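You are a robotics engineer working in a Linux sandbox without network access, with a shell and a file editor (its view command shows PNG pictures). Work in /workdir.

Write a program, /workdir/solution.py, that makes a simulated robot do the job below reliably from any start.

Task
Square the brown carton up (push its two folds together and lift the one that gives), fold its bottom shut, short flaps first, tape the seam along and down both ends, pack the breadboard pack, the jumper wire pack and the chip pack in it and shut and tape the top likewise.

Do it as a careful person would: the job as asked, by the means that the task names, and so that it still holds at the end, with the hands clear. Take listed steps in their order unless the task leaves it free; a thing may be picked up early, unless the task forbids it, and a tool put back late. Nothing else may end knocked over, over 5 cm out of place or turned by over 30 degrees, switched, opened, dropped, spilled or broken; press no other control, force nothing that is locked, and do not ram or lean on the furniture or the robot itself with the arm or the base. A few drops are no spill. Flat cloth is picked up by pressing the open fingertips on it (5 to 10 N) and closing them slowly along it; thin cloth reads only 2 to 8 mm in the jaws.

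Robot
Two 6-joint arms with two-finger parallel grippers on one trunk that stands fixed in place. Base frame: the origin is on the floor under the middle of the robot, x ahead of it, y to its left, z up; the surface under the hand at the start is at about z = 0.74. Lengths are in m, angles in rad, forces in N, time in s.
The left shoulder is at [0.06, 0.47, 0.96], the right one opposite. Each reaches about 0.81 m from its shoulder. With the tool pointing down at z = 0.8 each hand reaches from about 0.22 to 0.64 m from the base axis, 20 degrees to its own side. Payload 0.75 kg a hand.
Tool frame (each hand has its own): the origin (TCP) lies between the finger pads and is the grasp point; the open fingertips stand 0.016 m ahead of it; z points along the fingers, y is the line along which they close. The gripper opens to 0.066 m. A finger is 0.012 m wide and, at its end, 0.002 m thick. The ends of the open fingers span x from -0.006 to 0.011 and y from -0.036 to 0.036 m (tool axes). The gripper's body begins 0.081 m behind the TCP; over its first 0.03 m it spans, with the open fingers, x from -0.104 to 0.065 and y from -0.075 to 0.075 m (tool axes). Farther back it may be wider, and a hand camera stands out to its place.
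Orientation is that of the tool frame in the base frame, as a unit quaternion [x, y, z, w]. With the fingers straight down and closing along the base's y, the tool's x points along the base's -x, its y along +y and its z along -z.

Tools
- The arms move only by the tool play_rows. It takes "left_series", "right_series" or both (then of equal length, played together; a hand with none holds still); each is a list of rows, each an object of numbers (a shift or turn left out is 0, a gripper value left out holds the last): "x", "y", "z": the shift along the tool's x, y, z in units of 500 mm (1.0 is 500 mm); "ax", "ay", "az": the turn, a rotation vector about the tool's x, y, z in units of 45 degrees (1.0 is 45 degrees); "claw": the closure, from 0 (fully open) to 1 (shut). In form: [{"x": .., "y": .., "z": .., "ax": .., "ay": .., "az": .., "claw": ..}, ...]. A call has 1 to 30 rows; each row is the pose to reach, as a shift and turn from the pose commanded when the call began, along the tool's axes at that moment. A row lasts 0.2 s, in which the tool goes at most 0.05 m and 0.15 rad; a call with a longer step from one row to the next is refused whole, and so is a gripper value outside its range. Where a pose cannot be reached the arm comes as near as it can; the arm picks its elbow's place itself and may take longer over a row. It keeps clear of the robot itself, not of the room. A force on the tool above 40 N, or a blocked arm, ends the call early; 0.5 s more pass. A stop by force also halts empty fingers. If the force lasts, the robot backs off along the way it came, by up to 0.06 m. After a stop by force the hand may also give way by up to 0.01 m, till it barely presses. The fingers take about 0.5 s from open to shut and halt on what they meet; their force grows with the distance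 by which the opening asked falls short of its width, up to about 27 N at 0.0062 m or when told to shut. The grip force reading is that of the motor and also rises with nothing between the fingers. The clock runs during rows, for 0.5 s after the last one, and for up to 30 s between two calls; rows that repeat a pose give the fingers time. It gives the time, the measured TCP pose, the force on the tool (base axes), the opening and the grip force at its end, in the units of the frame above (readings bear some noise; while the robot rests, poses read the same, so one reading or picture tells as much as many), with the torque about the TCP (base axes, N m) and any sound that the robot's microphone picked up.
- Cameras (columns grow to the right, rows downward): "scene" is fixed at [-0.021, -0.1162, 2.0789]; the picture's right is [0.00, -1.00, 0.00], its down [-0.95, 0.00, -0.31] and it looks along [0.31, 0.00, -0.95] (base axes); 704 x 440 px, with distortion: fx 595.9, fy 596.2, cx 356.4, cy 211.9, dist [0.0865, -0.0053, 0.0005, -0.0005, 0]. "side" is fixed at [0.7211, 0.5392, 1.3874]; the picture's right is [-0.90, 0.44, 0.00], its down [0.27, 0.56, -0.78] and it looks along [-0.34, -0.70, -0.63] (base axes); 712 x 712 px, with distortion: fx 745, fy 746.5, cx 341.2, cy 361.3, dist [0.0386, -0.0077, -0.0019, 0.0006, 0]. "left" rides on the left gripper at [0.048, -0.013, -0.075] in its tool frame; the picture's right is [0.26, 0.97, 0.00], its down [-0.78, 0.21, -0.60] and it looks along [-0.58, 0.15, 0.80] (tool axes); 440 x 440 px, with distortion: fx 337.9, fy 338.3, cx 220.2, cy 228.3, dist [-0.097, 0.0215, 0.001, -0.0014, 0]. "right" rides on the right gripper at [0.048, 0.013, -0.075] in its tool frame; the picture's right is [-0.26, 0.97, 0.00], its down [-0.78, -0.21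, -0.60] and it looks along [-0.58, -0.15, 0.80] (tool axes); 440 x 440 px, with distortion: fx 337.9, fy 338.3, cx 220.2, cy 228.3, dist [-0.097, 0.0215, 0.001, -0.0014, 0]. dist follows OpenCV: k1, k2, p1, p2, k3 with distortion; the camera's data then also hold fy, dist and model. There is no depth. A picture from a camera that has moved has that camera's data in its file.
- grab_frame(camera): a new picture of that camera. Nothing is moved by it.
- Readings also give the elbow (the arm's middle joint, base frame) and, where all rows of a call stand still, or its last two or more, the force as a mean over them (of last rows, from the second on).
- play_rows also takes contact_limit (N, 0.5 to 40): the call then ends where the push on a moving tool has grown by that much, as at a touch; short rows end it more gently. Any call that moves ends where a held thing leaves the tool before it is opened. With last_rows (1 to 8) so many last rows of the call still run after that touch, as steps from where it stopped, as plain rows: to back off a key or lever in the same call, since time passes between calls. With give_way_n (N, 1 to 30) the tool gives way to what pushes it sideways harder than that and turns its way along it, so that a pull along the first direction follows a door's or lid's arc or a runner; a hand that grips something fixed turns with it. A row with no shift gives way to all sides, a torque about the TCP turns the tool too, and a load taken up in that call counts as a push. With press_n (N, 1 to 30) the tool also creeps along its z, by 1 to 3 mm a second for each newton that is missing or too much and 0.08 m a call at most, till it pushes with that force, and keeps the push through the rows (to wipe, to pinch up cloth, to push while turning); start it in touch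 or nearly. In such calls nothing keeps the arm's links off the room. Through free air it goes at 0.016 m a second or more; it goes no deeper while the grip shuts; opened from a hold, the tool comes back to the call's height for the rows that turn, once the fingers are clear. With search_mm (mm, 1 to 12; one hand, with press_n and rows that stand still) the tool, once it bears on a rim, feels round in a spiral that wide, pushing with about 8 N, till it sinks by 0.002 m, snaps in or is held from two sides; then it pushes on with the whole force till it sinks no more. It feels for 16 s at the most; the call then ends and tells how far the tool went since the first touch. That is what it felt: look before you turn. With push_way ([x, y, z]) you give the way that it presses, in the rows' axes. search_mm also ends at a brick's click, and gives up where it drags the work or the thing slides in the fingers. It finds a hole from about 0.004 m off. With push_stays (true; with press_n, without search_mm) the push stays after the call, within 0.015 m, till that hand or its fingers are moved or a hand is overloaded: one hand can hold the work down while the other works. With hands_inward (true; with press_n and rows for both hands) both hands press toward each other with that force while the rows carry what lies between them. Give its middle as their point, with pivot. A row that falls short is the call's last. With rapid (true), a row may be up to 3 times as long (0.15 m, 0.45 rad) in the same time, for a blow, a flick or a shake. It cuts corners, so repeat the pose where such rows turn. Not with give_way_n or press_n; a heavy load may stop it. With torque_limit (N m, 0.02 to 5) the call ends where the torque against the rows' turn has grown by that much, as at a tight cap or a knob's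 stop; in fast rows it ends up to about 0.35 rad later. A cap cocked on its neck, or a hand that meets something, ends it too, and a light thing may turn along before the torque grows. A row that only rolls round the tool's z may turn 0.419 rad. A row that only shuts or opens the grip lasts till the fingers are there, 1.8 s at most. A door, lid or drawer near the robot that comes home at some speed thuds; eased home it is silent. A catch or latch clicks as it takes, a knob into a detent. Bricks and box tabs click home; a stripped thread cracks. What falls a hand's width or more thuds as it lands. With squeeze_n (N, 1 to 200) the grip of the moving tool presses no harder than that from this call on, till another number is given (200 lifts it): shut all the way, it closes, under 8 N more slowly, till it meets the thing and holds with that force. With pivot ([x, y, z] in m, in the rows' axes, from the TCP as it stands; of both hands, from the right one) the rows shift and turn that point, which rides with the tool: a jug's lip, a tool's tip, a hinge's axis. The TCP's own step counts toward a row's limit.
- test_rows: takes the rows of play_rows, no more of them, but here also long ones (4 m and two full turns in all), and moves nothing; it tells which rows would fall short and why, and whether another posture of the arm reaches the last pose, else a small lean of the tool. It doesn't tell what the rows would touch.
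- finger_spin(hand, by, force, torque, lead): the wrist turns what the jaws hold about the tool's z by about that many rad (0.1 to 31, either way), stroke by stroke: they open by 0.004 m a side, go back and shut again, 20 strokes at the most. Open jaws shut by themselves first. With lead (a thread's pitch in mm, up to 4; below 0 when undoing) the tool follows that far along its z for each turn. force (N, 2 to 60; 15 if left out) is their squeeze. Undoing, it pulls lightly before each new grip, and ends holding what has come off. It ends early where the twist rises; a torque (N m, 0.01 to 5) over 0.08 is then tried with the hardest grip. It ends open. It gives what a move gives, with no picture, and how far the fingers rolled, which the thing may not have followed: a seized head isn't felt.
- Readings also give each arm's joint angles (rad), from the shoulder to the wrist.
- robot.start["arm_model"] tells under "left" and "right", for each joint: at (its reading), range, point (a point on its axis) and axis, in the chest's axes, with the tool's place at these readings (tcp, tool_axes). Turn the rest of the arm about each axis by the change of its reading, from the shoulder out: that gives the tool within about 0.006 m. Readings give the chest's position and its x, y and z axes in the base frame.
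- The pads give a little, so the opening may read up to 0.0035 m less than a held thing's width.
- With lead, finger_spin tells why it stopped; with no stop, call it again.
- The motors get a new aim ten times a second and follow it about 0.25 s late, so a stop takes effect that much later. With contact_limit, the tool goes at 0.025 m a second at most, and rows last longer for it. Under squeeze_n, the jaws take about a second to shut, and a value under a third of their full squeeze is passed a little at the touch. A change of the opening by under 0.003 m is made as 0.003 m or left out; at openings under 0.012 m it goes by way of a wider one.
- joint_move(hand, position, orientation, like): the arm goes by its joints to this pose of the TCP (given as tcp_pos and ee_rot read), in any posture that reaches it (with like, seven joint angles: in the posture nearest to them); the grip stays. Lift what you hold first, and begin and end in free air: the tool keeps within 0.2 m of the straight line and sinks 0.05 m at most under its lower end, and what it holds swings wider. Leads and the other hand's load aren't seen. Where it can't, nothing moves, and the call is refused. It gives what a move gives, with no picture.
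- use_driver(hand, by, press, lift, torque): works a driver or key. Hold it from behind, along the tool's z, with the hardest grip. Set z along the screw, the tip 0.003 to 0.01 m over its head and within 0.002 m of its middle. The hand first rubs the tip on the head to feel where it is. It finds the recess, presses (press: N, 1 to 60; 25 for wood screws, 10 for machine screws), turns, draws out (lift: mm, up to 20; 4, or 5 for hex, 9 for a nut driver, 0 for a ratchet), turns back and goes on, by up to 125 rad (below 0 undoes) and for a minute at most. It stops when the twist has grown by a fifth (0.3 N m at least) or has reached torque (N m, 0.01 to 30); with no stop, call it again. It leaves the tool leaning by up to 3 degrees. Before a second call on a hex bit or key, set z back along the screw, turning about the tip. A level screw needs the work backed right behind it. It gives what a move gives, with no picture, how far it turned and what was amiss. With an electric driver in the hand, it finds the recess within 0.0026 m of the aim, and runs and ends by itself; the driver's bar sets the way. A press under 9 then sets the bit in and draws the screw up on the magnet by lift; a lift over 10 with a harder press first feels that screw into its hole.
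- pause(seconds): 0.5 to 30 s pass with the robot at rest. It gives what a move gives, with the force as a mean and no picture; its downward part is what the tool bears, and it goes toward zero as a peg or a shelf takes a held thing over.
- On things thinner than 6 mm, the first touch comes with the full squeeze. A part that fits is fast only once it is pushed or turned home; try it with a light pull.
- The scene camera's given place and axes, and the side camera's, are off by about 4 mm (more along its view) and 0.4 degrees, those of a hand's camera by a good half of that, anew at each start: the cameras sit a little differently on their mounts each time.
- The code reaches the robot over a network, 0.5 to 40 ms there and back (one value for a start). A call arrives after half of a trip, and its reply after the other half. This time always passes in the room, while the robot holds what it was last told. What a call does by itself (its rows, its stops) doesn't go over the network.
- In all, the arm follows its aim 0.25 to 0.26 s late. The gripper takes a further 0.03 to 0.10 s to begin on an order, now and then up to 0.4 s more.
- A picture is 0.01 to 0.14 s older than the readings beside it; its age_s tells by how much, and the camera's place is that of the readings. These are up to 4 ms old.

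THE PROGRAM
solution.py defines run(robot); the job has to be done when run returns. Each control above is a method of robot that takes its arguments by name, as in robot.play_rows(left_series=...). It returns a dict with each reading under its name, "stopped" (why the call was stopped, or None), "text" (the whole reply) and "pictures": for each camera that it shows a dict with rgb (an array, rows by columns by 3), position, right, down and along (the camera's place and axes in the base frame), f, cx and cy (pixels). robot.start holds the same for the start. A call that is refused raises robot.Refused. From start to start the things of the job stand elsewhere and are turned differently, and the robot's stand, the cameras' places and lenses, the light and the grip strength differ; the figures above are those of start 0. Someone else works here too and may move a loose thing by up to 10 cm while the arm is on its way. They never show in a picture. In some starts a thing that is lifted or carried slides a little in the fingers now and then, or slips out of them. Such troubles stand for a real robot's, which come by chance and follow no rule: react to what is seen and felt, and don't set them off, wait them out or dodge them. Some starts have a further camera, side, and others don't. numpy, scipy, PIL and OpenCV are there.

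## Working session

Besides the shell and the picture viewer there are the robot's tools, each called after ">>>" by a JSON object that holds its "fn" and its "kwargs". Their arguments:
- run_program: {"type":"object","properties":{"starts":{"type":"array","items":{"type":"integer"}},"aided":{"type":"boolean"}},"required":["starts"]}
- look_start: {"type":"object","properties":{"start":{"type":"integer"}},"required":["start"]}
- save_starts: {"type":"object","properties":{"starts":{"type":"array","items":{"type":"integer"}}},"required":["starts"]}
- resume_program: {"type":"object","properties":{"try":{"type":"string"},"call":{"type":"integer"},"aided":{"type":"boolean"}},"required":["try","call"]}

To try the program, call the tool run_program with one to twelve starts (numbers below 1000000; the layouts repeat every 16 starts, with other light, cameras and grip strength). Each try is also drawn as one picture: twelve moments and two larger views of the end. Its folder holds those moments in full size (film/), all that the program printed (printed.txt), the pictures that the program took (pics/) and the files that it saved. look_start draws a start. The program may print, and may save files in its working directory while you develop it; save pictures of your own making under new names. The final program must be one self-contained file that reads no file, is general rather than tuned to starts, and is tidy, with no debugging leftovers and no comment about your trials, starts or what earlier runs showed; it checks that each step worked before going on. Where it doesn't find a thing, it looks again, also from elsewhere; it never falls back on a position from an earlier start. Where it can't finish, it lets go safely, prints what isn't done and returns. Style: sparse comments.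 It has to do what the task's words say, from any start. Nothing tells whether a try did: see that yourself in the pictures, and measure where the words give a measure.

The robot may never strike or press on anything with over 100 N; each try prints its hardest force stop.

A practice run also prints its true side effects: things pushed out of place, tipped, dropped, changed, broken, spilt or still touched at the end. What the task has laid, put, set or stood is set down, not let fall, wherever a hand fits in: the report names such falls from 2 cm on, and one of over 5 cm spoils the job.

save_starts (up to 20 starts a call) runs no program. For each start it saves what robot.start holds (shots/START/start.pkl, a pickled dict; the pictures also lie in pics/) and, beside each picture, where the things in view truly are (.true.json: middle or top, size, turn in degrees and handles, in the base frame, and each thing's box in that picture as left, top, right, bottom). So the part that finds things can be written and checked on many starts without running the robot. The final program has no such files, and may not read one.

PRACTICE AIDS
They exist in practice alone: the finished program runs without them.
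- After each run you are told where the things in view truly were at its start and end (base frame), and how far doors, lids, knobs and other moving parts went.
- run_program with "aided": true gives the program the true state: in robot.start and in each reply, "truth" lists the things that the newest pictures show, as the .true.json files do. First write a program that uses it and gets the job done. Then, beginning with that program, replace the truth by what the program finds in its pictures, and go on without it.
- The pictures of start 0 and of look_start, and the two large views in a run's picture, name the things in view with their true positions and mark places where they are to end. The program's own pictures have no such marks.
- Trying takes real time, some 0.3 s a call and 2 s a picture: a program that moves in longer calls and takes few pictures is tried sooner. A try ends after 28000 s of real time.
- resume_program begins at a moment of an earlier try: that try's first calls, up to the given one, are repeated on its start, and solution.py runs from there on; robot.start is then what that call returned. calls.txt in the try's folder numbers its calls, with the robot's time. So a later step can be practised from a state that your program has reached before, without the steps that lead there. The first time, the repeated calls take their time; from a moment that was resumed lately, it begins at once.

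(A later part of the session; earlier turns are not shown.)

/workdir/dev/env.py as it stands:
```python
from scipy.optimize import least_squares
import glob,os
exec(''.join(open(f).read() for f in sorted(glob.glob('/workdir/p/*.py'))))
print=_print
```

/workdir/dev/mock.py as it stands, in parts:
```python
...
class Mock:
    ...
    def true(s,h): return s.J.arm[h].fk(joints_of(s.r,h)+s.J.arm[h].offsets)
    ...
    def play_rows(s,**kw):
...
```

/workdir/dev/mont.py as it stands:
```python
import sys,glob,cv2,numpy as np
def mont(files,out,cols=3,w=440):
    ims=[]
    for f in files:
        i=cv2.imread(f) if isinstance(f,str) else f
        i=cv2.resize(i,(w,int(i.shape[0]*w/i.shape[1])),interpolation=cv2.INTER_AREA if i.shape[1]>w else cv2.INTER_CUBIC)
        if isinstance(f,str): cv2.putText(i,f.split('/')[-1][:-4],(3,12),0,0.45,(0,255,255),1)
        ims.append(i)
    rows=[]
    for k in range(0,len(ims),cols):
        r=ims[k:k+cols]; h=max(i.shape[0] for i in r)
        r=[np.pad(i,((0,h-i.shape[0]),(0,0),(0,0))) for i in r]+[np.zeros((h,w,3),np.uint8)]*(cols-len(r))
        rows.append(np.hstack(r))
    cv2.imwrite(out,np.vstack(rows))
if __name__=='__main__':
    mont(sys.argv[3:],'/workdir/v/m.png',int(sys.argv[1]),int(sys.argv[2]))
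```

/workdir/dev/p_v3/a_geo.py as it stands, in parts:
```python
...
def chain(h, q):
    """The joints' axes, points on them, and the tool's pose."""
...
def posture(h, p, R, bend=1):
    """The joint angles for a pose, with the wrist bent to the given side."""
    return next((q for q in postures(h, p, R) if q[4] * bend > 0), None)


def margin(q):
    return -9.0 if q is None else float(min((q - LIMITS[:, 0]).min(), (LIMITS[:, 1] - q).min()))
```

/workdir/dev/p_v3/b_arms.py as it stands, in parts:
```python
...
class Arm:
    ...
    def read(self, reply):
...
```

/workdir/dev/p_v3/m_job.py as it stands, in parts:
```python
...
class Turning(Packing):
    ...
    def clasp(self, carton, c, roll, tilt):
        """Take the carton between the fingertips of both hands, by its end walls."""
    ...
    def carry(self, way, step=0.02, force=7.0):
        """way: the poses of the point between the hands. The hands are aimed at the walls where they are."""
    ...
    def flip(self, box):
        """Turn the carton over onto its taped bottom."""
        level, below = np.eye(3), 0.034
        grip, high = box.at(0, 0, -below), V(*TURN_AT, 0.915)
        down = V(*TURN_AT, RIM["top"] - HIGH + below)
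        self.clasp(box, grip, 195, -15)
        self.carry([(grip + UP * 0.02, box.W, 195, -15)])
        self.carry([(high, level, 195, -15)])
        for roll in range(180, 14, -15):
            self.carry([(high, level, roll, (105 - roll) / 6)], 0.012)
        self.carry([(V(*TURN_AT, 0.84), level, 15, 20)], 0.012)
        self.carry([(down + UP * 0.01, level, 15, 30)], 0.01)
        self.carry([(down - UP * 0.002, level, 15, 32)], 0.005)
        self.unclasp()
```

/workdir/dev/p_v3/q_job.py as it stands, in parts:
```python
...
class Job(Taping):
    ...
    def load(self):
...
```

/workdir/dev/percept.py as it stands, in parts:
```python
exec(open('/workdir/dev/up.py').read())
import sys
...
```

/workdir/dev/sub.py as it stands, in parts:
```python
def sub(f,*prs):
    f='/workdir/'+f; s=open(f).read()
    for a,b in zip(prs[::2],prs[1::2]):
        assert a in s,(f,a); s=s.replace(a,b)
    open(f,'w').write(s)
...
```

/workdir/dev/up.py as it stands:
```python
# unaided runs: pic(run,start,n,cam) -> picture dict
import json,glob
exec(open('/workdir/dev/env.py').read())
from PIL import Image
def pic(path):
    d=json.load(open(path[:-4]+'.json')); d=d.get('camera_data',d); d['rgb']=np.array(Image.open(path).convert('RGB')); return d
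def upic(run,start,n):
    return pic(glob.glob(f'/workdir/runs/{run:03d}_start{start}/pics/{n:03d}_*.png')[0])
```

>>> {"fn": "resume_program", "kwargs": {"try": "107_start82", "call": 355}}

```text
start 82: the program ran to its end; ended at 533 s after 3 calls; force stops 1, the hardest at 40 N; side effects: none; picture: runs/110_start82/film.png
truly, at the start (base frame, m): brown carton middle [0.365, -0.16, 0.742], turned -90.0 degrees; breadboard pack middle [0.525, 0.026, 0.75], turned -21.0 degrees; brown carton inside top [0.32, -0.16, 0.813], turned -90.0 degrees; jumper wire pack middle [0.411, 0.013, 0.753], turned -95.0 degrees; chip pack middle [0.282, -0.017, 0.752], turned -14.0 degrees; brown carton left wall middle [0.365, -0.13, 0.748], turned to 2.0 degrees (shut 90.0, open 0.0); brown carton back wall middle [0.365, -0.3, 0.751], turned to 178.0 degrees (shut 90.0, open 0.0); brown carton left bottom flap middle [0.283, -0.13, 0.748], turned to 0.0 degrees (shut 90.0, open 0.0); brown carton back top flap middle [0.451, -0.3, 0.751], turned to 0.0 degrees (shut 90.0, open 0.0); red tape gun middle [0.414, -0.511, 0.769], turned 10.0 degrees; brown carton left top flap middle [0.447, -0.13, 0.748], turned to 0.0 degrees (shut 90.0, open 0.0); brown carton back bottom flap middle [0.279, -0.3, 0.751], turned to 0.0 degrees (shut 90.0, open 0.0); brown carton front bottom flap middle [0.279, -0.16, 0.742], turned to 0.0 degrees (shut 90.0, open 0.0); brown carton front top flap middle [0.451, -0.16, 0.742], turned to 0.0 degrees (shut 90.0, open 0.0); red meter lead middle [0.57, 0.358, 0.806]; black meter lead middle [0.576, 0.356, 0.806]
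truly, at the end (base frame, m): brown carton middle [0.238, -0.081, 0.861], turned -87.0 degrees; breadboard pack middle [0.378, 0.561, 0.81], turned -1.0 degrees; brown carton inside top [0.31, -0.077, 0.906], turned -87.0 degrees; jumper wire pack middle [0.375, 0.475, 0.813], turned 0.0 degrees; chip pack middle [0.374, 0.389, 0.812], turned 0.0 degrees; brown carton right wall middle [0.316, -0.181, 0.861], turned to 87.5 degrees (shut 90.0, open 0.0); brown carton left wall middle [0.304, 0.022, 0.861], turned to 87.5 degrees (shut 90.0, open 0.0); brown carton left bottom flap middle [0.305, -0.014, 0.908], turned to 89.9 degrees (shut 90.0, open 0.0); brown carton right bottom flap middle [0.315, -0.146, 0.908], turned to 89.9 degrees (shut 90.0, open 0.0); brown carton right top flap middle [0.316, -0.181, 0.779], turned to -0.0 degrees (shut 90.0, open 0.0); brown carton left top flap middle [0.304, 0.022, 0.779], turned to 0.0 degrees (shut 90.0, open 0.0); brown carton back bottom flap middle [0.346, -0.08, 0.912], turned to 90.2 degrees (shut 90.0, open 0.0); brown carton front bottom flap middle [0.274, -0.079, 0.912], turned to 90.2 degrees (shut 90.0, open 0.0); brown carton back wall middle [0.382, -0.078, 0.861], turned to 92.5 degrees (shut 90.0, open 0.0); brown carton front top flap middle [0.239, -0.081, 0.775], turned to 1.2 degrees (shut 90.0, open 0.0); red tape gun middle [0.423, -0.515, 0.769], turned 9.0 degrees
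truly, parts that move: brown carton left wall turns from 90 (shut) to 0 (open) degrees: 2 at the start, 2 to 87.5 on the way, 87.5 at the end; brown carton back wall turns from 90 (shut) to 0 (open) degrees: 178 at the start, 92.5 to 178 on the way, 92.5 at the end; brown carton left bottom flap turns from 90 (shut) to 0 (open) degrees: 0 at the start, 0 to 89.9 on the way, 89.9 at the end; brown carton back top flap turns from 90 (shut) to 0 (open) degrees: 0 at the start, 0 to 0 on the way, 0 at the end; brown carton left top flap turns from 90 (shut) to 0 (open) degrees: 0 at the start, 0 to 0 on the way, 0 at the end; brown carton back bottom flap turns from 90 (shut) to 0 (open) degrees: 0 at the start, 0 to 90.2 on the way, 90.2 at the end; brown carton front bottom flap turns from 90 (shut) to 0 (open) degrees: 0 at the start, 0 to 90.2 on the way, 90.2 at the end; brown carton front top flap turns from 90 (shut) to 0 (open) degrees: 0 at the start, 0 to 1.2 on the way, 1.2 at the end
stopped in row 1 (left hand): the force on the tool passed its limit at 40 N (the readings are from after the stop); the commanded pose is now the measured one [0.2758, 0.051, 0.8756] [0.58, -0.543, 0.341, 0.503] [0.7, -1.7, 2.4] [0.43, 0.05, 0.08] [0.3182, -0.22, 0.8734] [0.0, 0.3, 0.3]
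```

```bash
cd /workdir && python3 dev/mont.py 2 704 runs/110_start82/pics/*_scene.png runs/110_start82/pics/*_side.png; ls runs/110_start82/pics; python3 - <<'EOF'
exec(open('/workdir/dev/env.py').read())
np.set_printoptions(precision=3,suppress=True)
for p,qq in (([0.2704, 0.0588, 0.8743],[0.576, -0.552, 0.339, 0.499]),([0.2758, 0.051, 0.8756],[0.58, -0.543, 0.341, 0.503])):
    R=Rot.from_quat(qq).as_matrix(); q=posture('left',V(*p),R); print(q, margin(q))
    ax,pt,pp,_=chain('left',q); J=np.c_[np.cross(ax,pp-pt),ax]; print(np.linalg.svd(J)[1], pt[2],pt[3])
EOF
```

```text
401_scene.json
401_scene.png
402_side.json
402_side.png
403_left.json
403_left.png
[-0.74   0.488  2.188 -1.973  1.073 -0.654] 0.7319651855174879
[1.783 1.474 1.075 0.237 0.215 0.167] [0.203 0.339 1.197] [0.302 0.249 0.929]
[-0.748  0.502  2.159 -1.99   1.069 -0.675] 0.7176660034394142
[1.786 1.474 1.078 0.241 0.216 0.168] [0.204 0.336 1.194] [0.306 0.242 0.928]
```

View /workdir/v/m.png

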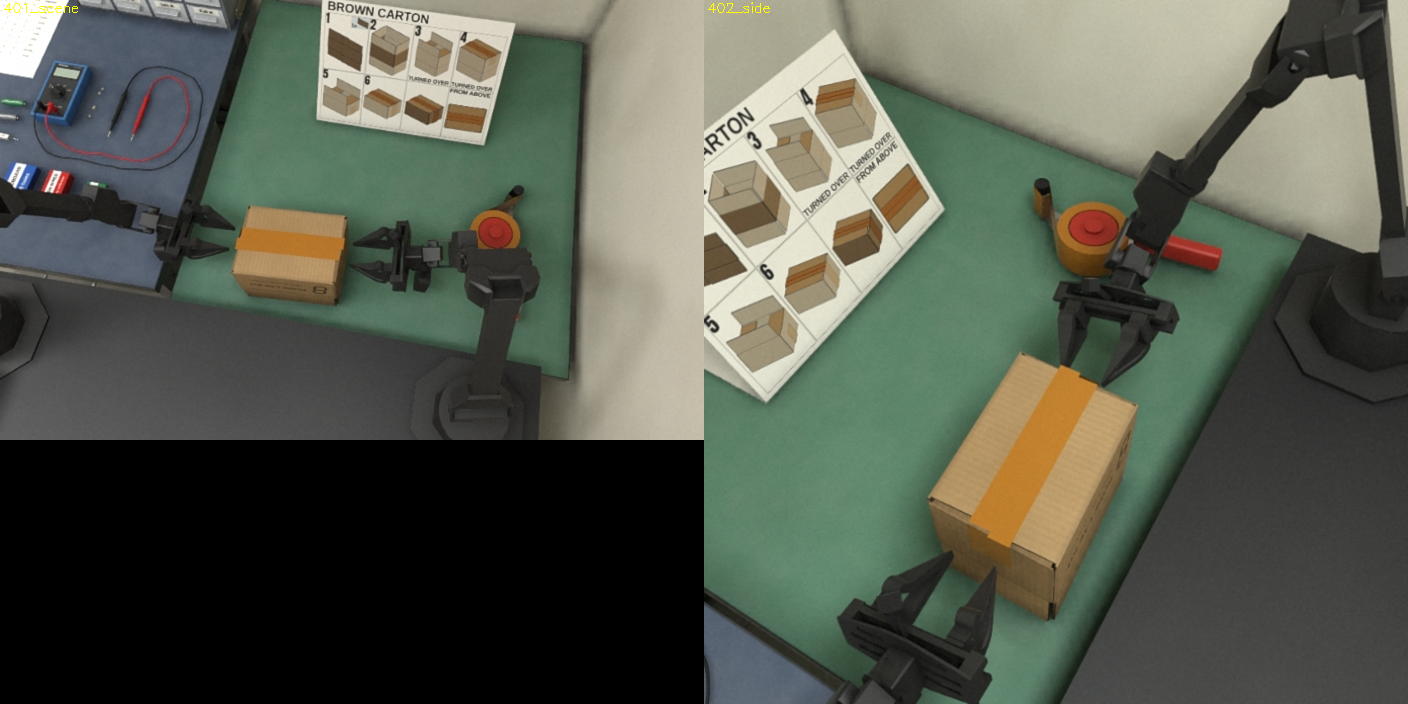

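```bash
cd /workdir && cat > solution.py <<'EOF'
import numpy as np
from scipy.spatial.transform import Rotation as Rot
def run(robot):
    s = robot.start
    R = Rot.from_quat(s["left_ee_rot"]).as_matrix()
    for k in range(8):
        d = R.T @ np.array([0, 0, -0.002]) / 0.5
        r = robot.play_rows(left_series=[dict(x=float(d[0]), y=float(d[1]), z=float(d[2]))])
        print(k, bool(r["stopped"]), r["left_tcp_pos"], r["left_contact_force"], r["left_torque"])
        if r["stopped"] or r["left_contact_force"][2] > 20: break
EOF
```

```text
(no output)
```

>>> {"fn": "resume_program", "kwargs": {"try": "107_start82", "call": 354}}

```text
start 82: the program ran to its end; ended at 534 s after 4 calls; force stops 0; side effects: none; picture: runs/111_start82/film.png
truly, at the start (base frame, m): brown carton middle [0.365, -0.16, 0.742], turned -90.0 degrees; breadboard pack middle [0.525, 0.026, 0.75], turned -21.0 degrees; brown carton inside top [0.32, -0.16, 0.813], turned -90.0 degrees; jumper wire pack middle [0.411, 0.013, 0.753], turned -95.0 degrees; chip pack middle [0.282, -0.017, 0.752], turned -14.0 degrees; brown carton left wall middle [0.365, -0.13, 0.748], turned to 2.0 degrees (shut 90.0, open 0.0); brown carton back wall middle [0.365, -0.3, 0.751], turned to 178.0 degrees (shut 90.0, open 0.0); brown carton left bottom flap middle [0.283, -0.13, 0.748], turned to 0.0 degrees (shut 90.0, open 0.0); brown carton back top flap middle [0.451, -0.3, 0.751], turned to 0.0 degrees (shut 90.0, open 0.0); red tape gun middle [0.414, -0.511, 0.769], turned 10.0 degrees; brown carton left top flap middle [0.447, -0.13, 0.748], turned to 0.0 degrees (shut 90.0, open 0.0); brown carton back bottom flap middle [0.279, -0.3, 0.751], turned to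 0.0 degrees (shut 90.0, open 0.0); brown carton front bottom flap middle [0.279, -0.16, 0.742], turned to 0.0 degrees (shut 90.0, open 0.0); brown carton front top flap middle [0.451, -0.16, 0.742], turned to 0.0 degrees (shut 90.0, open 0.0); red meter lead middle [0.57, 0.358, 0.806]; black meter lead middle [0.576, 0.356, 0.806]
truly, at the end (base frame, m): brown carton middle [0.238, -0.081, 0.861], turned -87.0 degrees; breadboard pack middle [0.378, 0.561, 0.81], turned -1.0 degrees; brown carton inside top [0.31, -0.077, 0.906], turned -87.0 degrees; jumper wire pack middle [0.375, 0.475, 0.813], turned 0.0 degrees; chip pack middle [0.374, 0.389, 0.812], turned 0.0 degrees; brown carton right wall middle [0.316, -0.181, 0.861], turned to 87.5 degrees (shut 90.0, open 0.0); brown carton left wall middle [0.304, 0.022, 0.861], turned to 87.5 degrees (shut 90.0, open 0.0); brown carton right bottom flap middle [0.315, -0.146, 0.908], turned to 89.9 degrees (shut 90.0, open 0.0); brown carton left bottom flap middle [0.305, -0.014, 0.908], turned to 89.9 degrees (shut 90.0, open 0.0); brown carton right top flap middle [0.316, -0.181, 0.779], turned to -0.0 degrees (shut 90.0, open 0.0); brown carton left top flap middle [0.304, 0.022, 0.779], turned to 0.0 degrees (shut 90.0, open 0.0); brown carton back bottom flap middle [0.346, -0.08, 0.912], turned to 90.2 degrees (shut 90.0, open 0.0); brown carton front bottom flap middle [0.274, -0.079, 0.912], turned to 90.2 degrees (shut 90.0, open 0.0); brown carton back wall middle [0.382, -0.078, 0.861], turned to 92.5 degrees (shut 90.0, open 0.0); brown carton front top flap middle [0.239, -0.081, 0.775], turned to 1.2 degrees (shut 90.0, open 0.0); red tape gun middle [0.423, -0.515, 0.769], turned 9.0 degrees
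truly, parts that move: brown carton left wall turns from 90 (shut) to 0 (open) degrees: 2 at the start, 2 to 87.5 on the way, 87.5 at the end; brown carton back wall turns from 90 (shut) to 0 (open) degrees: 178 at the start, 92.5 to 178 on the way, 92.5 at the end; brown carton left bottom flap turns from 90 (shut) to 0 (open) degrees: 0 at the start, 0 to 89.9 on the way, 89.9 at the end; brown carton back top flap turns from 90 (shut) to 0 (open) degrees: 0 at the start, 0 to 0 on the way, 0 at the end; brown carton left top flap turns from 90 (shut) to 0 (open) degrees: 0 at the start, 0 to 0 on the way, 0 at the end; brown carton back bottom flap turns from 90 (shut) to 0 (open) degrees: 0 at the start, 0 to 90.2 on the way, 90.2 at the end; brown carton front bottom flap turns from 90 (shut) to 0 (open) degrees: 0 at the start, 0 to 90.2 on the way, 90.2 at the end; brown carton front top flap turns from 90 (shut) to 0 (open) degrees: 0 at the start, 0 to 1.2 on the way, 1.2 at the end
0 False [0.2723, 0.0587, 0.8746] [-2.0, 5.2, 10.6] [1.85, 0.2, 0.1]
1 False [0.274, 0.0589, 0.8749] [-3.3, 6.5, 15.2] [2.78, 0.27, 0.09]
2 False [0.2758, 0.0592, 0.875] [-3.2, 9.1, 19.3] [3.59, 0.41, 0.13]
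3 False [0.2776, 0.0594, 0.8757] [-4.9, 10.5, 24.8] [4.44, 0.61, 0.15]
```

```bash
cd /workdir && cat > dev/clear.py <<'EOF'
import glob,pickle,sys,numpy as np
exec(open('/workdir/dev/env.py').read())
def boxd(P,lo,hi):
    d=np.maximum(np.maximum(lo-P,P-hi),-1); out=np.linalg.norm(np.maximum(d,0),axis=1); return np.where(out>0,out,d.max(1))
F={'bench':(V(0.2,0.195,0),V(1,1,BENCH)),'plat':(V(-1,-1,0),V(0.19,1,PLATFORM)),'table':(V(0.19,-0.64,0),V(1,0.19,TABLE))}
body=HAND_POINTS[HAND_POINTS[:,2]<-0.03]
for f in sys.argv[1:]:
    L=pickle.load(open(glob.glob(f'runs/{f}/log.pkl')[0],'rb')); M=pickle.load(open(glob.glob(f'runs/{f}/marks.pkl')[0],'rb'))
    st=sorted((v[0],k) for k,v in M.items() if not k.isdigit()); print(f)
    out={}
    for e in L:
        if e[0]!='move': continue
        stage=[k for n,k in st if n<e[3]][-1]
        for h,(at,R,tip) in e[4].items():
            P=at+(body-tip)@R.T
            for n,(lo,hi) in F.items():
                d=boxd(P,lo,hi).min()
                if d<0.016: out.setdefault((stage,h,n),[]).append(f'{e[3]}:{d*1e3:.0f}')
    for k,v in out.items(): print(' ',*k,' '.join(v[:12]))
EOF
python3 dev/clear.py 108_start82 103_start72 088_start55
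```

```text
108_start82
  square left bench 117:2 118:2 119:2 120:-1 121:-1 122:-3 123:-4 124:-1 125:-1 126:-1 127:2 128:4
  square left table 122:13 123:10
  stand left bench 171:7 172:7 173:7 174:7 175:7 176:7 186:13 187:16
  flip left bench 355:1 356:5 357:8 358:8 359:8 360:8
103_start72
  park left bench 107:10 108:13 120:16 121:16
  square left bench 143:1 144:1 145:1 146:-1 147:-2 148:-3 149:-5 150:-2 151:-2 152:-2 153:0 154:3
  square left table 148:13 149:10
  stand left bench 195:7 196:7 197:7 198:7 199:7 200:7 210:13 211:14
  flip left bench 379:1 380:4 381:7 382:7 383:7 384:7
  close2 right plat 642:16 643:16 644:15 647:13 748:16 749:16 750:15 753:12 829:15 832:13
088_start55
  square left bench 121:1 122:1 123:-1 124:-1 125:-4 126:-4 127:-6 128:-4 129:-4 130:-4 131:-0 132:1
  square left table 126:13 127:10 128:16 129:16 130:16 131:16 132:16 133:16 134:16 135:16 136:16 137:16
  stand left bench 173:7 174:7 175:7 176:7 177:7 178:7 188:13 189:13
  flip left bench 353:1 354:4 355:7 356:7 357:7 358:7
  close2 right plat 597:16 598:16
```

```bash
cd /workdir && cat > dev/torq.py <<'EOF'
import glob,pickle,sys,numpy as np
exec(open('/workdir/dev/env.py').read())
for f in sorted(sum((glob.glob(f'runs/{a}*/log.pkl') for a in sys.argv[1:]),[])):
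    L=pickle.load(open(f,'rb')); M=pickle.load(open(f.replace('log','marks'),'rb'))
    st=sorted((v[0],k) for k,v in M.items() if not k.isdigit()); out={}
    for e in L:
        if e[0]!='move': continue
        stage=[k for n,k in st if n<e[3]][-1]
        for h in HANDS:
            if h=='right' and stage.startswith('close'): continue
            t=np.linalg.norm(e[2][h+'_torque']); k=(stage[:5],h[0])
            if t>max(1.0,out.get(k,(0,))[0]): out[k]=(t,e[3],np.linalg.norm(e[2][h+'_contact_force']))
    s=int(f.split('start')[1].split('/')[0])
    print(f.split('/')[1],'NEAR' if s%16 in (1,2,7,13,15) else '    ',*[f'{k[0]}-{k[1]} {v[0]:.1f}@{v[1]}({v[2]:.0f}N)' for k,v in out.items()])
EOF
python3 dev/torq.py 083 085 087 088 103 108
```

```text
083_start33 NEAR squar-l 1.7@194(13N)
083_start34 NEAR squar-l 1.5@153(17N) close-l 1.5@276(4N)
083_start35      close-l 1.6@242(10N)
083_start36      squar-r 1.0@111(25N) squar-l 1.3@152(15N) close-l 1.2@600(11N)
083_start45 NEAR squar-l 1.8@172(17N)
083_start46      squar-l 1.0@152(11N)
085_start37      squar-l 1.8@152(16N)
085_start38      squar-r 1.0@125(27N) squar-l 1.7@166(16N) close-l 4.4@932(28N)
085_start39 NEAR squar-l 1.6@221(16N)
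085_start40      squar-l 1.5@162(15N)
085_start41      squar-l 1.5@155(15N)
085_start42      squar-l 1.5@157(13N)
087_start43      squar-l 1.6@151(14N) close-l 1.0@235(10N)
087_start44     
087_start47 NEAR close-l 1.1@247(10N)
087_start48     
087_start49 NEAR squar-l 1.0@174(11N)
087_start50 NEAR squar-l 1.4@153(12N) close-l 1.8@237(12N)
088_start51      close-l 1.3@683(22N)
088_start52      squar-l 1.5@153(15N)
088_start53      squar-l 1.4@147(15N)
088_start54      squar-l 1.5@178(13N)
088_start55 NEAR squar-l 1.2@153(12N) close-l 1.0@237(8N)
088_start56      squar-l 1.5@191(15N)
103_start72      squar-l 1.4@175(13N) close-l 1.1@559(10N)
108_start82 NEAR squar-l 1.6@151(13N)
```

```bash
cd /workdir && cat > /tmp/g.py <<'EOF'
import glob,pickle,sys,numpy as np
exec(open('/workdir/dev/clear.py').read().split('for f in sys')[0])
np.set_printoptions(precision=3,suppress=True)
first=True
for f in sorted(sum((glob.glob(f'runs/{a}*/log.pkl') for a in ('083','085','087','088','108')),[])):
    L=pickle.load(open(f,'rb')); M=pickle.load(open(f.replace('log','marks'),'rb'))
    s=int(f.split('start')[1].split('/')[0]); out=[]
    for e in L:
        if e[0]!='move' or not M['square'][0]<e[3]<M['stand'][0]: continue
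        at,R,tip=e[4]['left']; P=at+(body-tip)@R.T; d=boxd(P,*F['bench'])
        if d.min()<0.003 and at[2]<0.765:
            if first: print(body[d.argmin()],P[d.argmin()]); first=False
            out.append(f"{e[2]['left_torque'][0]:.1f}/{e[2]['left_contact_force'][2]:.0f}")
    print(f.split('/')[1][4:],'NEAR' if s%16 in (1,2,7,13,15) else '    ',' '.join(out[:12]))
EOF
python3 /tmp/g.py
```

```text
[-0.03   0.075 -0.103] [0.374 0.194 0.8  ]
start33 NEAR -0.0/2 0.0/2 0.0/4 0.0/13 -0.0/-1 0.0/-2 -0.0/-3 0.0/-2
start34 NEAR 0.0/2 -0.0/1 0.0/2 0.1/1 0.0/2 0.0/1 0.0/6 -0.0/-2 -0.0/-2 0.0/-2 0.0/1 0.1/-2
start35      -0.0/2 -0.1/-0 -0.0/1 0.0/1 0.0/2 0.0/3 0.1/8 0.0/-2 0.1/-3 0.0/-1 -0.1/1 0.0/1
start36      0.0/1 -0.0/-0 0.0/1 -0.0/2 -0.0/2 -0.0/1 0.0/6 -0.0/-3 0.0/-3 0.0/-3 0.0/1 0.0/-2
start45 NEAR -0.0/2 -0.0/2 0.0/1 0.0/1 -0.0/1 0.0/3 -0.0/10 -0.0/-1 0.1/-3 -0.0/-2 0.0/1 -0.0/2
start46      0.0/2 0.1/1 0.0/1 0.0/1 -0.0/2 0.0/2 -0.0/4 -0.0/8 0.1/-2 0.0/-2 0.0/-2 -0.0/0
start37      -0.0/1 -0.0/1 0.0/1 0.0/1 -0.0/1 0.0/2 0.0/9 -0.0/-1 0.0/-2 0.1/-2 0.0/1 -0.0/2
start38      0.0/1 -0.0/1 0.0/2 0.0/6 0.1/-1 -0.1/-2 0.0/-2 -0.1/0 -0.0/-3
start39 NEAR -0.0/2 0.2/-1 0.1/1 0.5/5 0.3/2 0.1/3 0.1/2 0.1/-1 0.0/-2 0.1/-1 0.0/1 -0.0/1
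start40      0.0/1 -0.0/1 -0.1/2 0.0/0 -0.0/1 -0.1/1 0.0/7 -0.0/-1 0.0/-3 0.0/-2 0.0/1 -0.1/0
start41      -0.1/1 -0.0/-0 -0.0/0 -0.0/1 0.0/2 0.0/3 0.0/12 0.0/-2 0.0/-2 0.0/-2 0.0/0 0.0/1
start42      -0.0/1 -0.0/0 -0.0/2 -0.0/2 -0.0/2 -0.0/2 0.0/6 -0.0/-2 0.0/-2 -0.0/-2 -0.0/2 0.1/-2
start43      -0.0/0 -0.0/-2 -0.0/1 -0.0/1 -0.0/2 0.0/4 0.0/-2 0.0/-2 0.0/-2 -0.0/1 0.0/1 0.0/1
start44      0.0/1 -0.0/2 -0.0/1 0.0/3 -0.0/10 0.0/-2 0.0/-3 0.0/-2 -0.1/1 0.0/-2
start47 NEAR 0.0/1 0.0/2 0.0/0 -0.0/2 0.0/2 0.0/1 0.1/9 0.0/-2 -0.0/-2 0.0/-3 0.0/1 0.2/-3
start48      -0.1/2 0.1/0 -0.0/1 -0.0/1 -0.0/2 -0.0/2 0.0/10 0.0/-2 -0.1/-1 0.0/-1 0.0/2 0.0/2
start49 NEAR -0.0/2 -0.0/2 0.0/7 0.1/-3 0.0/-2 0.0/-3 0.0/-3
start50 NEAR 0.0/2 0.0/1 0.0/2 -0.0/1 0.0/6 0.0/-2 0.0/-1 0.0/-0 0.0/1 0.1/-2
start51      -0.0/2 0.0/2 -0.0/1 0.0/1 -0.0/2 -0.0/2 0.0/10 0.0/-2 0.0/-2 -0.1/-2 -0.1/1 0.0/1
start52      0.0/1 0.0/1 0.0/1 0.0/1 -0.0/2 -0.0/3 0.0/12 -0.0/-2 0.0/-2 0.0/-1 0.0/1 0.0/-2
start53      0.0/2 -0.0/1 0.1/1 0.0/2 0.0/1 -0.0/2 0.1/9 0.0/-3 0.0/-2 -0.0/-2 0.0/1 -0.0/2
start54      -0.0/1 0.0/1 0.0/2 -0.0/2 -0.0/1 0.0/1 0.0/1 -0.0/7 0.0/-2 0.0/-2 0.0/-1 0.0/1
start55 NEAR -0.0/2 -0.0/1 0.0/2 -0.0/1 0.0/2 -0.0/3 -0.0/8 -0.0/-1 0.0/-3 -0.1/-5 -0.0/1 -0.0/2
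start56      0.0/2 0.0/1 -0.1/2 -0.0/1 -0.0/1 -0.0/2 0.1/8 -0.1/-1 0.0/-2 0.0/-1 -0.1/0 -0.0/1
start82 NEAR 0.0/1 0.0/1 0.0/1 -0.0/2 -0.0/1 -0.0/5 0.1/12 -0.0/-2 0.0/-2 0.0/-2 -0.0/1 0.1/-2
```

```bash
cd /workdir && cat > /tmp/e.py <<'EOF'
exec(open('dev/sub.py').read())
sub('p/m_job.py',
'''        """Turn the carton over onto its taped bottom."""
''','''        """Turn the carton over onto its taped bottom. The hands start tilted, so that they pass over the bench."""
''',
'''        self.clasp(box, grip, 195, -15)
        self.carry([(grip + UP * 0.02, box.W, 195, -15)])
''','''        self.clasp(box, grip, 195, -24)
        self.carry([(grip + UP * 0.02, box.W, 195, -24)])
''')
EOF
python3 /tmp/e.py; for s in 83 85 86 87 89; do echo $s $(grep joint_move runs/107_start$s/calls.txt | tail -n +5 | cut -d' ' -f1,2 | tr '\n' ';'); done; ls runs/107_start89/film; ls runs/107_start89/pics | grep png | tr '\n' ' ' | sed 's/.png//g' | cut -c1-1500; cat p/n_flaps.py
```

```text
83 89 125.3;90 126.2;304 408.5;396 515.8;439 571.8;
85 271 386.4;
86 285 405.7;
87 615 897.5;616 898.9;
89 319 458.4;320 460.9;
00_0s.png
01_86s.png
02_251s.png
03_350s.png
04_471s.png
05_549s.png
06_624s.png
07_657s.png
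08_677s.png
09_743s.png
10_886s.png
11_901s.png
000_left 000_right 000_scene 000_side 003_scene 005_left 008_left 010_left 013_left 015_left 017_left 020_left 023_left 025_left 029_right 032_right 034_right 036_right 039_right 042_right 044_right 048_right 051_right 053_scene 057_scene 059_left 061_left 064_left 066_scene 067_scene 068_scene 070_left 088_left 091_left 106_left 108_left 125_left 128_scene 138_scene 140_scene 190_scene 192_left 193_right 195_scene 197_scene 219_scene 221_left 222_right 224_scene 226_scene 238_scene 240_left 241_right 243_scene 245_scene 283_right 286_scene 287_scene 289_right 292_scene 293_right 306_scene 358_scene 360_left 361_right 363_scene 364_scene 366_right 369_scene 383_scene 385_left 386_right 388_scene 390_scene 418_scene 420_left 421_right 423_scene 425_scene 439_scene 441_left 442_right 444_scene 446_left 457_scene 467_scene 469_left 470_right 472_scene 473_scene 475_left 485_scene 497_scene 499_left 500_right 502_scene 503_scene 505_left 516_scene 528_scene 530_left 531_right 533_scene 534_scene 536_scene 548_scene 550_left 551_right 553_scene 555_scene 594_right 596_scene 597_scene 599_right 602_scene 603_right 614_scene 661_scene 663_left 664_right 666_scene 667_scene 669_right 


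# Folding the flaps

class Folding(Turning):
    def fold_short(self, box):
        """Crease both short flaps far in, so that they stay down."""
        at = lambda h, r, angle: box.at(SIDE[h] * (LONG / 2 - r * sin(angle)), 0, r * cos(angle) - 0.005)
        for a in self.arm.values():
            a.use(V(0, 0, 0.012))
        self.swing({h: (at(h, 0.06, -35) + UP * 0.08, box.W @ leaning(h, 25), 1) for h in HANDS})
        self.unmoved(box)
        self.steer({h: (at(h, 0.06, -25),) for h in HANDS})
        self.steer({h: (at(h, 0.055, -10),) for h in HANDS})
        for angle in range(10, 141, 20):
            k = np.clip((angle - 50) / 70, 0, 1)
            self.steer({h: (at(h, 0.052 - 0.017 * k, angle - 4), box.W @ leaning(h, 25 - 5 * k)) for h in HANDS}, step=0.01)
            if angle < 90 and (self.right.push - self.left.push) @ box.u > 32:
                raise Trouble("the short flaps are jammed")
        self.go({h: (a.at + UP * 0.12 + SIDE[h] * box.u * 0.02, box.W @ leaning(h, 25)) for h, a in self.arm.items()})
        self.rest()

    @staticmethod
    def flap_grip(h, box, angle, back=0.0, out=0.0):
        """The right hand's pose at the right end of the far long flap, or the left's at the left end of the near one."""
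        u, v = -SIDE[h] * box.u, -SIDE[h] * box.v
        along, normal = UP * cos(angle) - v * sin(angle), v * cos(angle) + UP * sin(angle)
        tilt = 75 if h == "left" else 60
        R = frame(u * sin(tilt) - along * cos(tilt), -SIDE[h] * normal)
        return box.c + v * (SHORT + BOARD) / 2 - u * 0.077 + along * 0.051 + normal * out - R[:, 2] * back, R

    def pinch_flap(self, h, box, angle):
        self.arm[h].use(np.zeros(3))
        self.swing({h: (*self.flap_grip(h, box, angle, 0.07), 0)}, bend=-SIDE[h])
        if h == "right":
            self.unmoved(box)
        self.steer({h: self.flap_grip(h, box, angle)})
        self.steer({h: (None, None, 1)}, hold=4)
        if not 0.001 < self.arm[h].width < 0.006:
            raise Trouble("the flap is not in the fingers")

    def draw(self, found, box, angle):
        """With the far long flap in its fingers, the right hand draws the carton to `box`."""
        way = [found.toward(box, part) for part in (0.25, 0.5, 0.75, 1)]
        self.go({"right": [(p + UP * 0.002, R) for p, R in (self.flap_grip("right", step, angle) for step in way)]}, 0.01)
        self.steer({"right": self.flap_grip("right", box, angle)})
        return box

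    def pass_short(self, box):
        """The left hand keeps the short flaps down till the far long flap has come over them."""
        L, u, W = self.left, box.u, box.W
        L.use(V(0, -0.0345, 0.015))
        self.swing({"left": (box.at(0.073, 0, 0.13), W @ leaning("left", 32), 0)})
        self.steer({"left": [(box.at(0.003, 0, 0.076),), (box.at(-0.047, 0.015, 0.061),)], "right": ()})
        self.steer({"left": [(box.at(-0.047, 0.015, -0.003), W @ leaning("left", 25)), (box.at(-0.047, -0.004, -0.005),)]},
                   step=0.008)
        for angle in (20, 40):
            self.steer({"right": self.flap_grip("right", box, angle)}, step=0.012)
        self.go({"left": [(L.at + UP * 0.06 + u * 0.01, W @ leaning("left", 32)), (L.at + UP * 0.13 + u * 0.1,)]}, 0.015)

    def crease_near(self, box, leaning_in):
        """With the far flap in the right hand, the left creases the near one so that it stays leaning in."""
        self.pinch_flap("left", box, leaning_in)
        for angle in (25, 50, 72):
            self.steer({"left": self.flap_grip("left", box, angle)}, step=0.012)
        self.creased.add("near")
        self.go({"left": self.flap_grip("left", box, 42)}, 0.02)
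        self.go({"left": (None, None, 0.5)}, hold=3)
        self.go({"left": self.flap_grip("left", box, 42, 0.08)}, 0.02)

    def fold_long(self, box, goal):
        """The right hand folds the far long flap and the left the near one.
        The carton is drawn to `goal`, where the left hand goes on holding both."""
        L, found = self.left, dict(zip(("far", "near"), np.clip(box.flaps[::2], 0, 30)))
        self.creased &= {flap for flap, angle in found.items() if angle > 18}
        self.pinch_flap("right", box, 44 if "far" in self.creased else found["far"])
        if "far" not in self.creased:
            box = self.draw(box, Box(box.end, *FOLD_AT), 0)
            self.pass_short(box)
        self.steer({"right": [self.flap_grip("right", box, angle) for angle in (54, 70)]}, step=0.012)
        self.creased.add("far")
        if "near" not in self.creased:
            box = self.draw(box, Box(box.end, *NEAR_AT), 62)
            self.crease_near(box, found["near"])
        box = self.draw(box, goal, 70)
        near = lambda angle: box.at(0.04, -SHORT / 2, 0.001) + box.W @ Ry(angle) @ V(-BOARD, 0, 0.037)
        L.use(V(0.011, -0.0335, 0.016))
        self.swing({"left": (near(34) + UP * 0.06, box.W @ leaning("left", 42) @ Rz(90), 0)})
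        self.steer({"left": (near(34) + UP * 0.01,)})
        for angle in (50, 72):
            self.steer({"left": (near(angle),)}, brace={"left": -UP * (angle - 40) / 3}, step=0.008)
        self.go({"right": (*self.flap_grip("right", box, 70, 0, 0.004), 0.7)}, hold=3)
        self.go({"right": self.flap_grip("right", box, 70, 0.08, 0.006)}, 0.015)
        self.hold_down(near(90))
        self.rest(["right"])

    def hold_down(self, *pose):
        self.steer({"left": pose}, {"left": -UP * 16}, step=0.008, by_force=False)
        self.settle(["left"], 0.003, {"left": -UP * 22})
```

```bash
cd /workdir && cat > /tmp/g.py <<'EOF'
import glob,pickle,sys,numpy as np
exec(open('/workdir/dev/env.py').read())
ff=lambda v,k=1:','.join(f'{x*k:.0f}' for x in v)
L=pickle.load(open('runs/108_start82/log.pkl','rb'))
for e in L:
    if e[0]=='move' and 331<e[3]<350:
        r=e[2]; T={t['name']:t for t in r.get('truth',[])}; c=T.get('brown carton')
        print(e[3],*[f"{h[0]} at {ff(e[4][h][0],1e3)} rd {ff(r[h+'_tcp_pos'],1e3)} F {ff(r[h+'_contact_force'])}" for h in HANDS], c and (ff(V(*c['centre'])+Rz(c['yaw']+90)@V(0.072,0,0),1e3),c['yaw']+90,c['tilt']))
EOF
python3 /tmp/g.py; sed -n 300,322p runs/107_start89/calls.txt | tr '\n' ';'
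```

```text
332 l at 246,-6,997 rd 247,-2,1006 F -1,3,0 r at 443,-268,997 rd 450,-276,1005 F -3,-2,-1 ('346,-135,861', 37.0, 90)
334 l at 264,-30,877 rd 259,-27,884 F -1,0,1 r at 425,-244,877 rd 432,-250,885 F 1,-0,1 ('346,-135,861', 37.0, 90)
335 l at 275,-45,877 rd 270,-42,884 F -1,2,0 r at 414,-230,877 rd 421,-235,882 F 3,2,-2 ('346,-135,861', 37.0, 90)
336 l at 282,-54,877 rd 276,-51,883 F -2,5,-0 r at 407,-220,877 rd 416,-228,885 F 5,-1,-1 ('346,-137,861', 38.0, 90)
337 l at 282,-54,877 rd 277,-48,881 F 1,-3,-2 r at 407,-220,877 rd 414,-227,885 F 0,-2,-1 ('345,-136,861', 38.0, 90)
338 l at 282,-54,877 rd 275,-49,882 F -2,1,-1 r at 407,-220,877 rd 415,-226,888 F 0,-3,0 ('345,-136,861', 38.0, 90)
339 l at 282,-54,877 rd 276,-50,885 F -4,5,-2 r at 407,-220,877 rd 414,-228,884 F 6,-6,0 ('346,-136,861', 38.0, 90)
340 l at 303,-31,878 rd 297,-25,883 F -2,2,-1 r at 399,-215,878 rd 406,-224,886 F 6,-5,-0 ('347,-124,861', 29.0, 90)
341 l at 324,-10,878 rd 315,-4,880 F 0,2,-2 r at 390,-207,878 rd 396,-217,888 F 6,-5,0 ('346,-111,861', 20.0, 90)
342 l at 347,8,878 rd 338,15,883 F -3,10,0 r at 380,-197,878 rd 385,-208,888 F 4,-5,-1 ('347,-96,861', 11.0, 90)
343 l at 370,24,878 rd 362,33,876 F -2,10,0 r at 370,-184,878 rd 375,-195,889 F 3,-6,-1 ('349,-79,861', 1.0, 90)
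344 l at 369,37,879 rd 362,46,871 F 3,-3,-1 r at 372,-198,879 rd 375,-208,888 F 3,2,-2 ('349,-78,861', 1.0, 90)
345 l at 369,67,999 rd 376,73,1004 F -3,2,-0 r at 372,-228,999 rd 374,-227,1013 F -2,-1,-0 ('349,-78,861', 1.0, 90)
346 l at 240,270,1060 rd 254,280,1058 F 1,-2,1 r at 240,-450,1060 rd 242,-450,1062 F 2,0,1 ('349,-78,861', 1.0, 90)
348 l at 363,110,1068 rd 367,116,1051 F -3,2,-1 r at 365,-253,1068 rd 369,-254,1066 F -3,-1,-1 ('349,-78,861', 1.0, 90)
300 424.0 s play_rows;301 425.9 s play_rows;302 428.5 s play_rows;303 431.2 s play_rows;304 433.3 s play_rows;305 435.4 s play_rows;306 441.9 s play_rows;307 445.4 s play_rows;308 446.1 s play_rows;309 446.9 s play_rows;310 447.6 s play_rows;311 448.3 s play_rows;312 449.0 s play_rows;313 450.3 s play_rows;314 451.2 s play_rows;315 452.6 s play_rows;316 453.9 s play_rows;317 455.0 s play_rows;318 456.2 s play_rows;319 458.4 s joint_move;320 460.9 s joint_move;321 462.2 s play_rows;322 462.2 s grab_frame;
```

```bash
cd /workdir && sed -n 255,360p runs/107_start89/calls.txt | awk '{printf "%s %s %s;", $1,$2,substr($4,1,1)}'; echo; grep -c grab runs/107_start89/calls.txt; python3 - <<'EOF'
import glob,re
pics=sorted(f for f in glob.glob('/workdir/runs/107_start89/pics/*.png') if '000_' not in f)
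calls=[l.split()[0] for l in open('/workdir/runs/107_start89/calls.txt') if 'grab' in l]
print([(c,p.split('/')[-1][:-4]) for c,p in zip(calls,pics) if 250<int(c)<380])
EOF
```

```text
255 350.3 g;256 353.4 p;257 353.4 g;258 356.2 p;259 359.9 p;260 359.9 g;261 359.9 g;262 360.9 p;263 362.0 p;264 362.7 p;265 363.5 p;266 364.2 p;267 364.9 p;268 367.1 p;269 368.2 p;270 371.7 p;271 378.2 p;272 379.0 p;273 379.0 g;274 381.2 p;275 382.3 p;276 383.0 p;277 383.7 p;278 384.6 p;279 385.8 p;280 386.9 p;281 390.0 p;282 394.1 p;283 395.0 p;284 395.9 p;285 397.6 p;286 398.5 p;287 400.1 p;288 404.0 p;289 404.9 p;290 405.6 p;291 408.1 p;292 410.6 p;293 414.9 p;294 418.5 p;295 419.4 p;296 420.1 p;297 421.1 p;298 422.0 p;299 422.9 p;300 424.0 p;301 425.9 p;302 428.5 p;303 431.2 p;304 433.3 p;305 435.4 p;306 441.9 p;307 445.4 p;308 446.1 p;309 446.9 p;310 447.6 p;311 448.3 p;312 449.0 p;313 450.3 p;314 451.2 p;315 452.6 p;316 453.9 p;317 455.0 p;318 456.2 p;319 458.4 j;320 460.9 j;321 462.2 p;322 462.2 g;323 467.0 p;324 467.0 g;325 467.0 g;326 471.3 p;327 471.3 g;328 471.9 g;329 475.3 p;330 475.3 g;331 477.2 p;332 481.8 p;333 481.8 g;334 483.4 p;335 484.2 p;336 485.3 p;337 486.2 p;338 486.9 p;339 487.7 p;340 488.8 p;341 489.9 p;342 491.0 p;343 492.1 p;344 493.5 p;345 495.0 p;346 498.3 p;347 498.3 g;348 501.1 p;349 501.1 g;350 501.1 g;351 503.5 p;352 503.5 g;353 508.7 p;354 508.7 g;355 510.3 p;356 511.0 p;357 511.9 p;358 512.8 p;359 513.6 p;360 514.4 p;
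119
[('252', '283_right'), ('254', '286_scene'), ('255', '287_scene'), ('257', '289_right'), ('260', '292_scene'), ('261', '293_right'), ('273', '306_scene'), ('322', '358_scene'), ('324', '360_left'), ('325', '361_right'), ('327', '363_scene'), ('328', '364_scene'), ('330', '366_right'), ('333', '369_scene'), ('347', '383_scene'), ('349', '385_left'), ('350', '386_right'), ('352', '388_scene'), ('354', '390_scene')]
```

```bash
cd /workdir && for f in runs/08[3-9]*/dev.txt runs/10*/dev.txt; do a=$(grep -B6 "== flip" $f | grep "^\[bottom\|snap\[bottom" | tail -1 | grep -o "\] [-0-9,]* y[-0-9]*"); b=$(grep -A1 "== flip" $f | tail -1 | grep -o "\] [-0-9,]* y[-0-9]*"); [ -n "$b" ] && echo -n "${f:5:11} $a -> $b; "; done; echo; python3 - <<'EOF'
import json,glob
for st in range(200,240):
    if st%16 in (3,5,9):
        for f in glob.glob(f'/workdir/shots/{st}/pics/*.true.json'):
            d=json.load(open(f)); d=d if isinstance(d,list) else d.get('things',d.get('truth',[]))
            g=[t for t in d if 'gun' in t['name']]
            if g: print(st%16,g[0]['centre'],g[0]['yaw']); break
EOF
python3 - <<'EOF'
exec(open('/workdir/dev/up.py').read())
import subprocess
fs=[]
for st in range(80,90):
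    P=sorted(glob.glob(f'/workdir/runs/107_start{st}/pics/*_left.png'))[-1]; Q=P.replace('_left','_right'); n=int(P.split('/')[-1][:3])
    fs+=[P,f'/workdir/runs/107_start{st}/pics/{n+1:03d}_right.png']
subprocess.run(['python3','/workdir/dev/mont.py','6','260']+fs)
EOF
```

```text
103_start72 ] 348,-137 y36 -> ] 342,-77 y2; 108_start82 ] 344,-137 y37 -> ] 347,-80 y1; 
9 [0.434, -0.502, 0.769] 10.0
5 [0.494, -0.435, 0.769] 28.0
9 [0.434, -0.502, 0.769] 10.0
5 [0.494, -0.435, 0.769] 28.0
9 [0.434, -0.502, 0.769] 10.0
```

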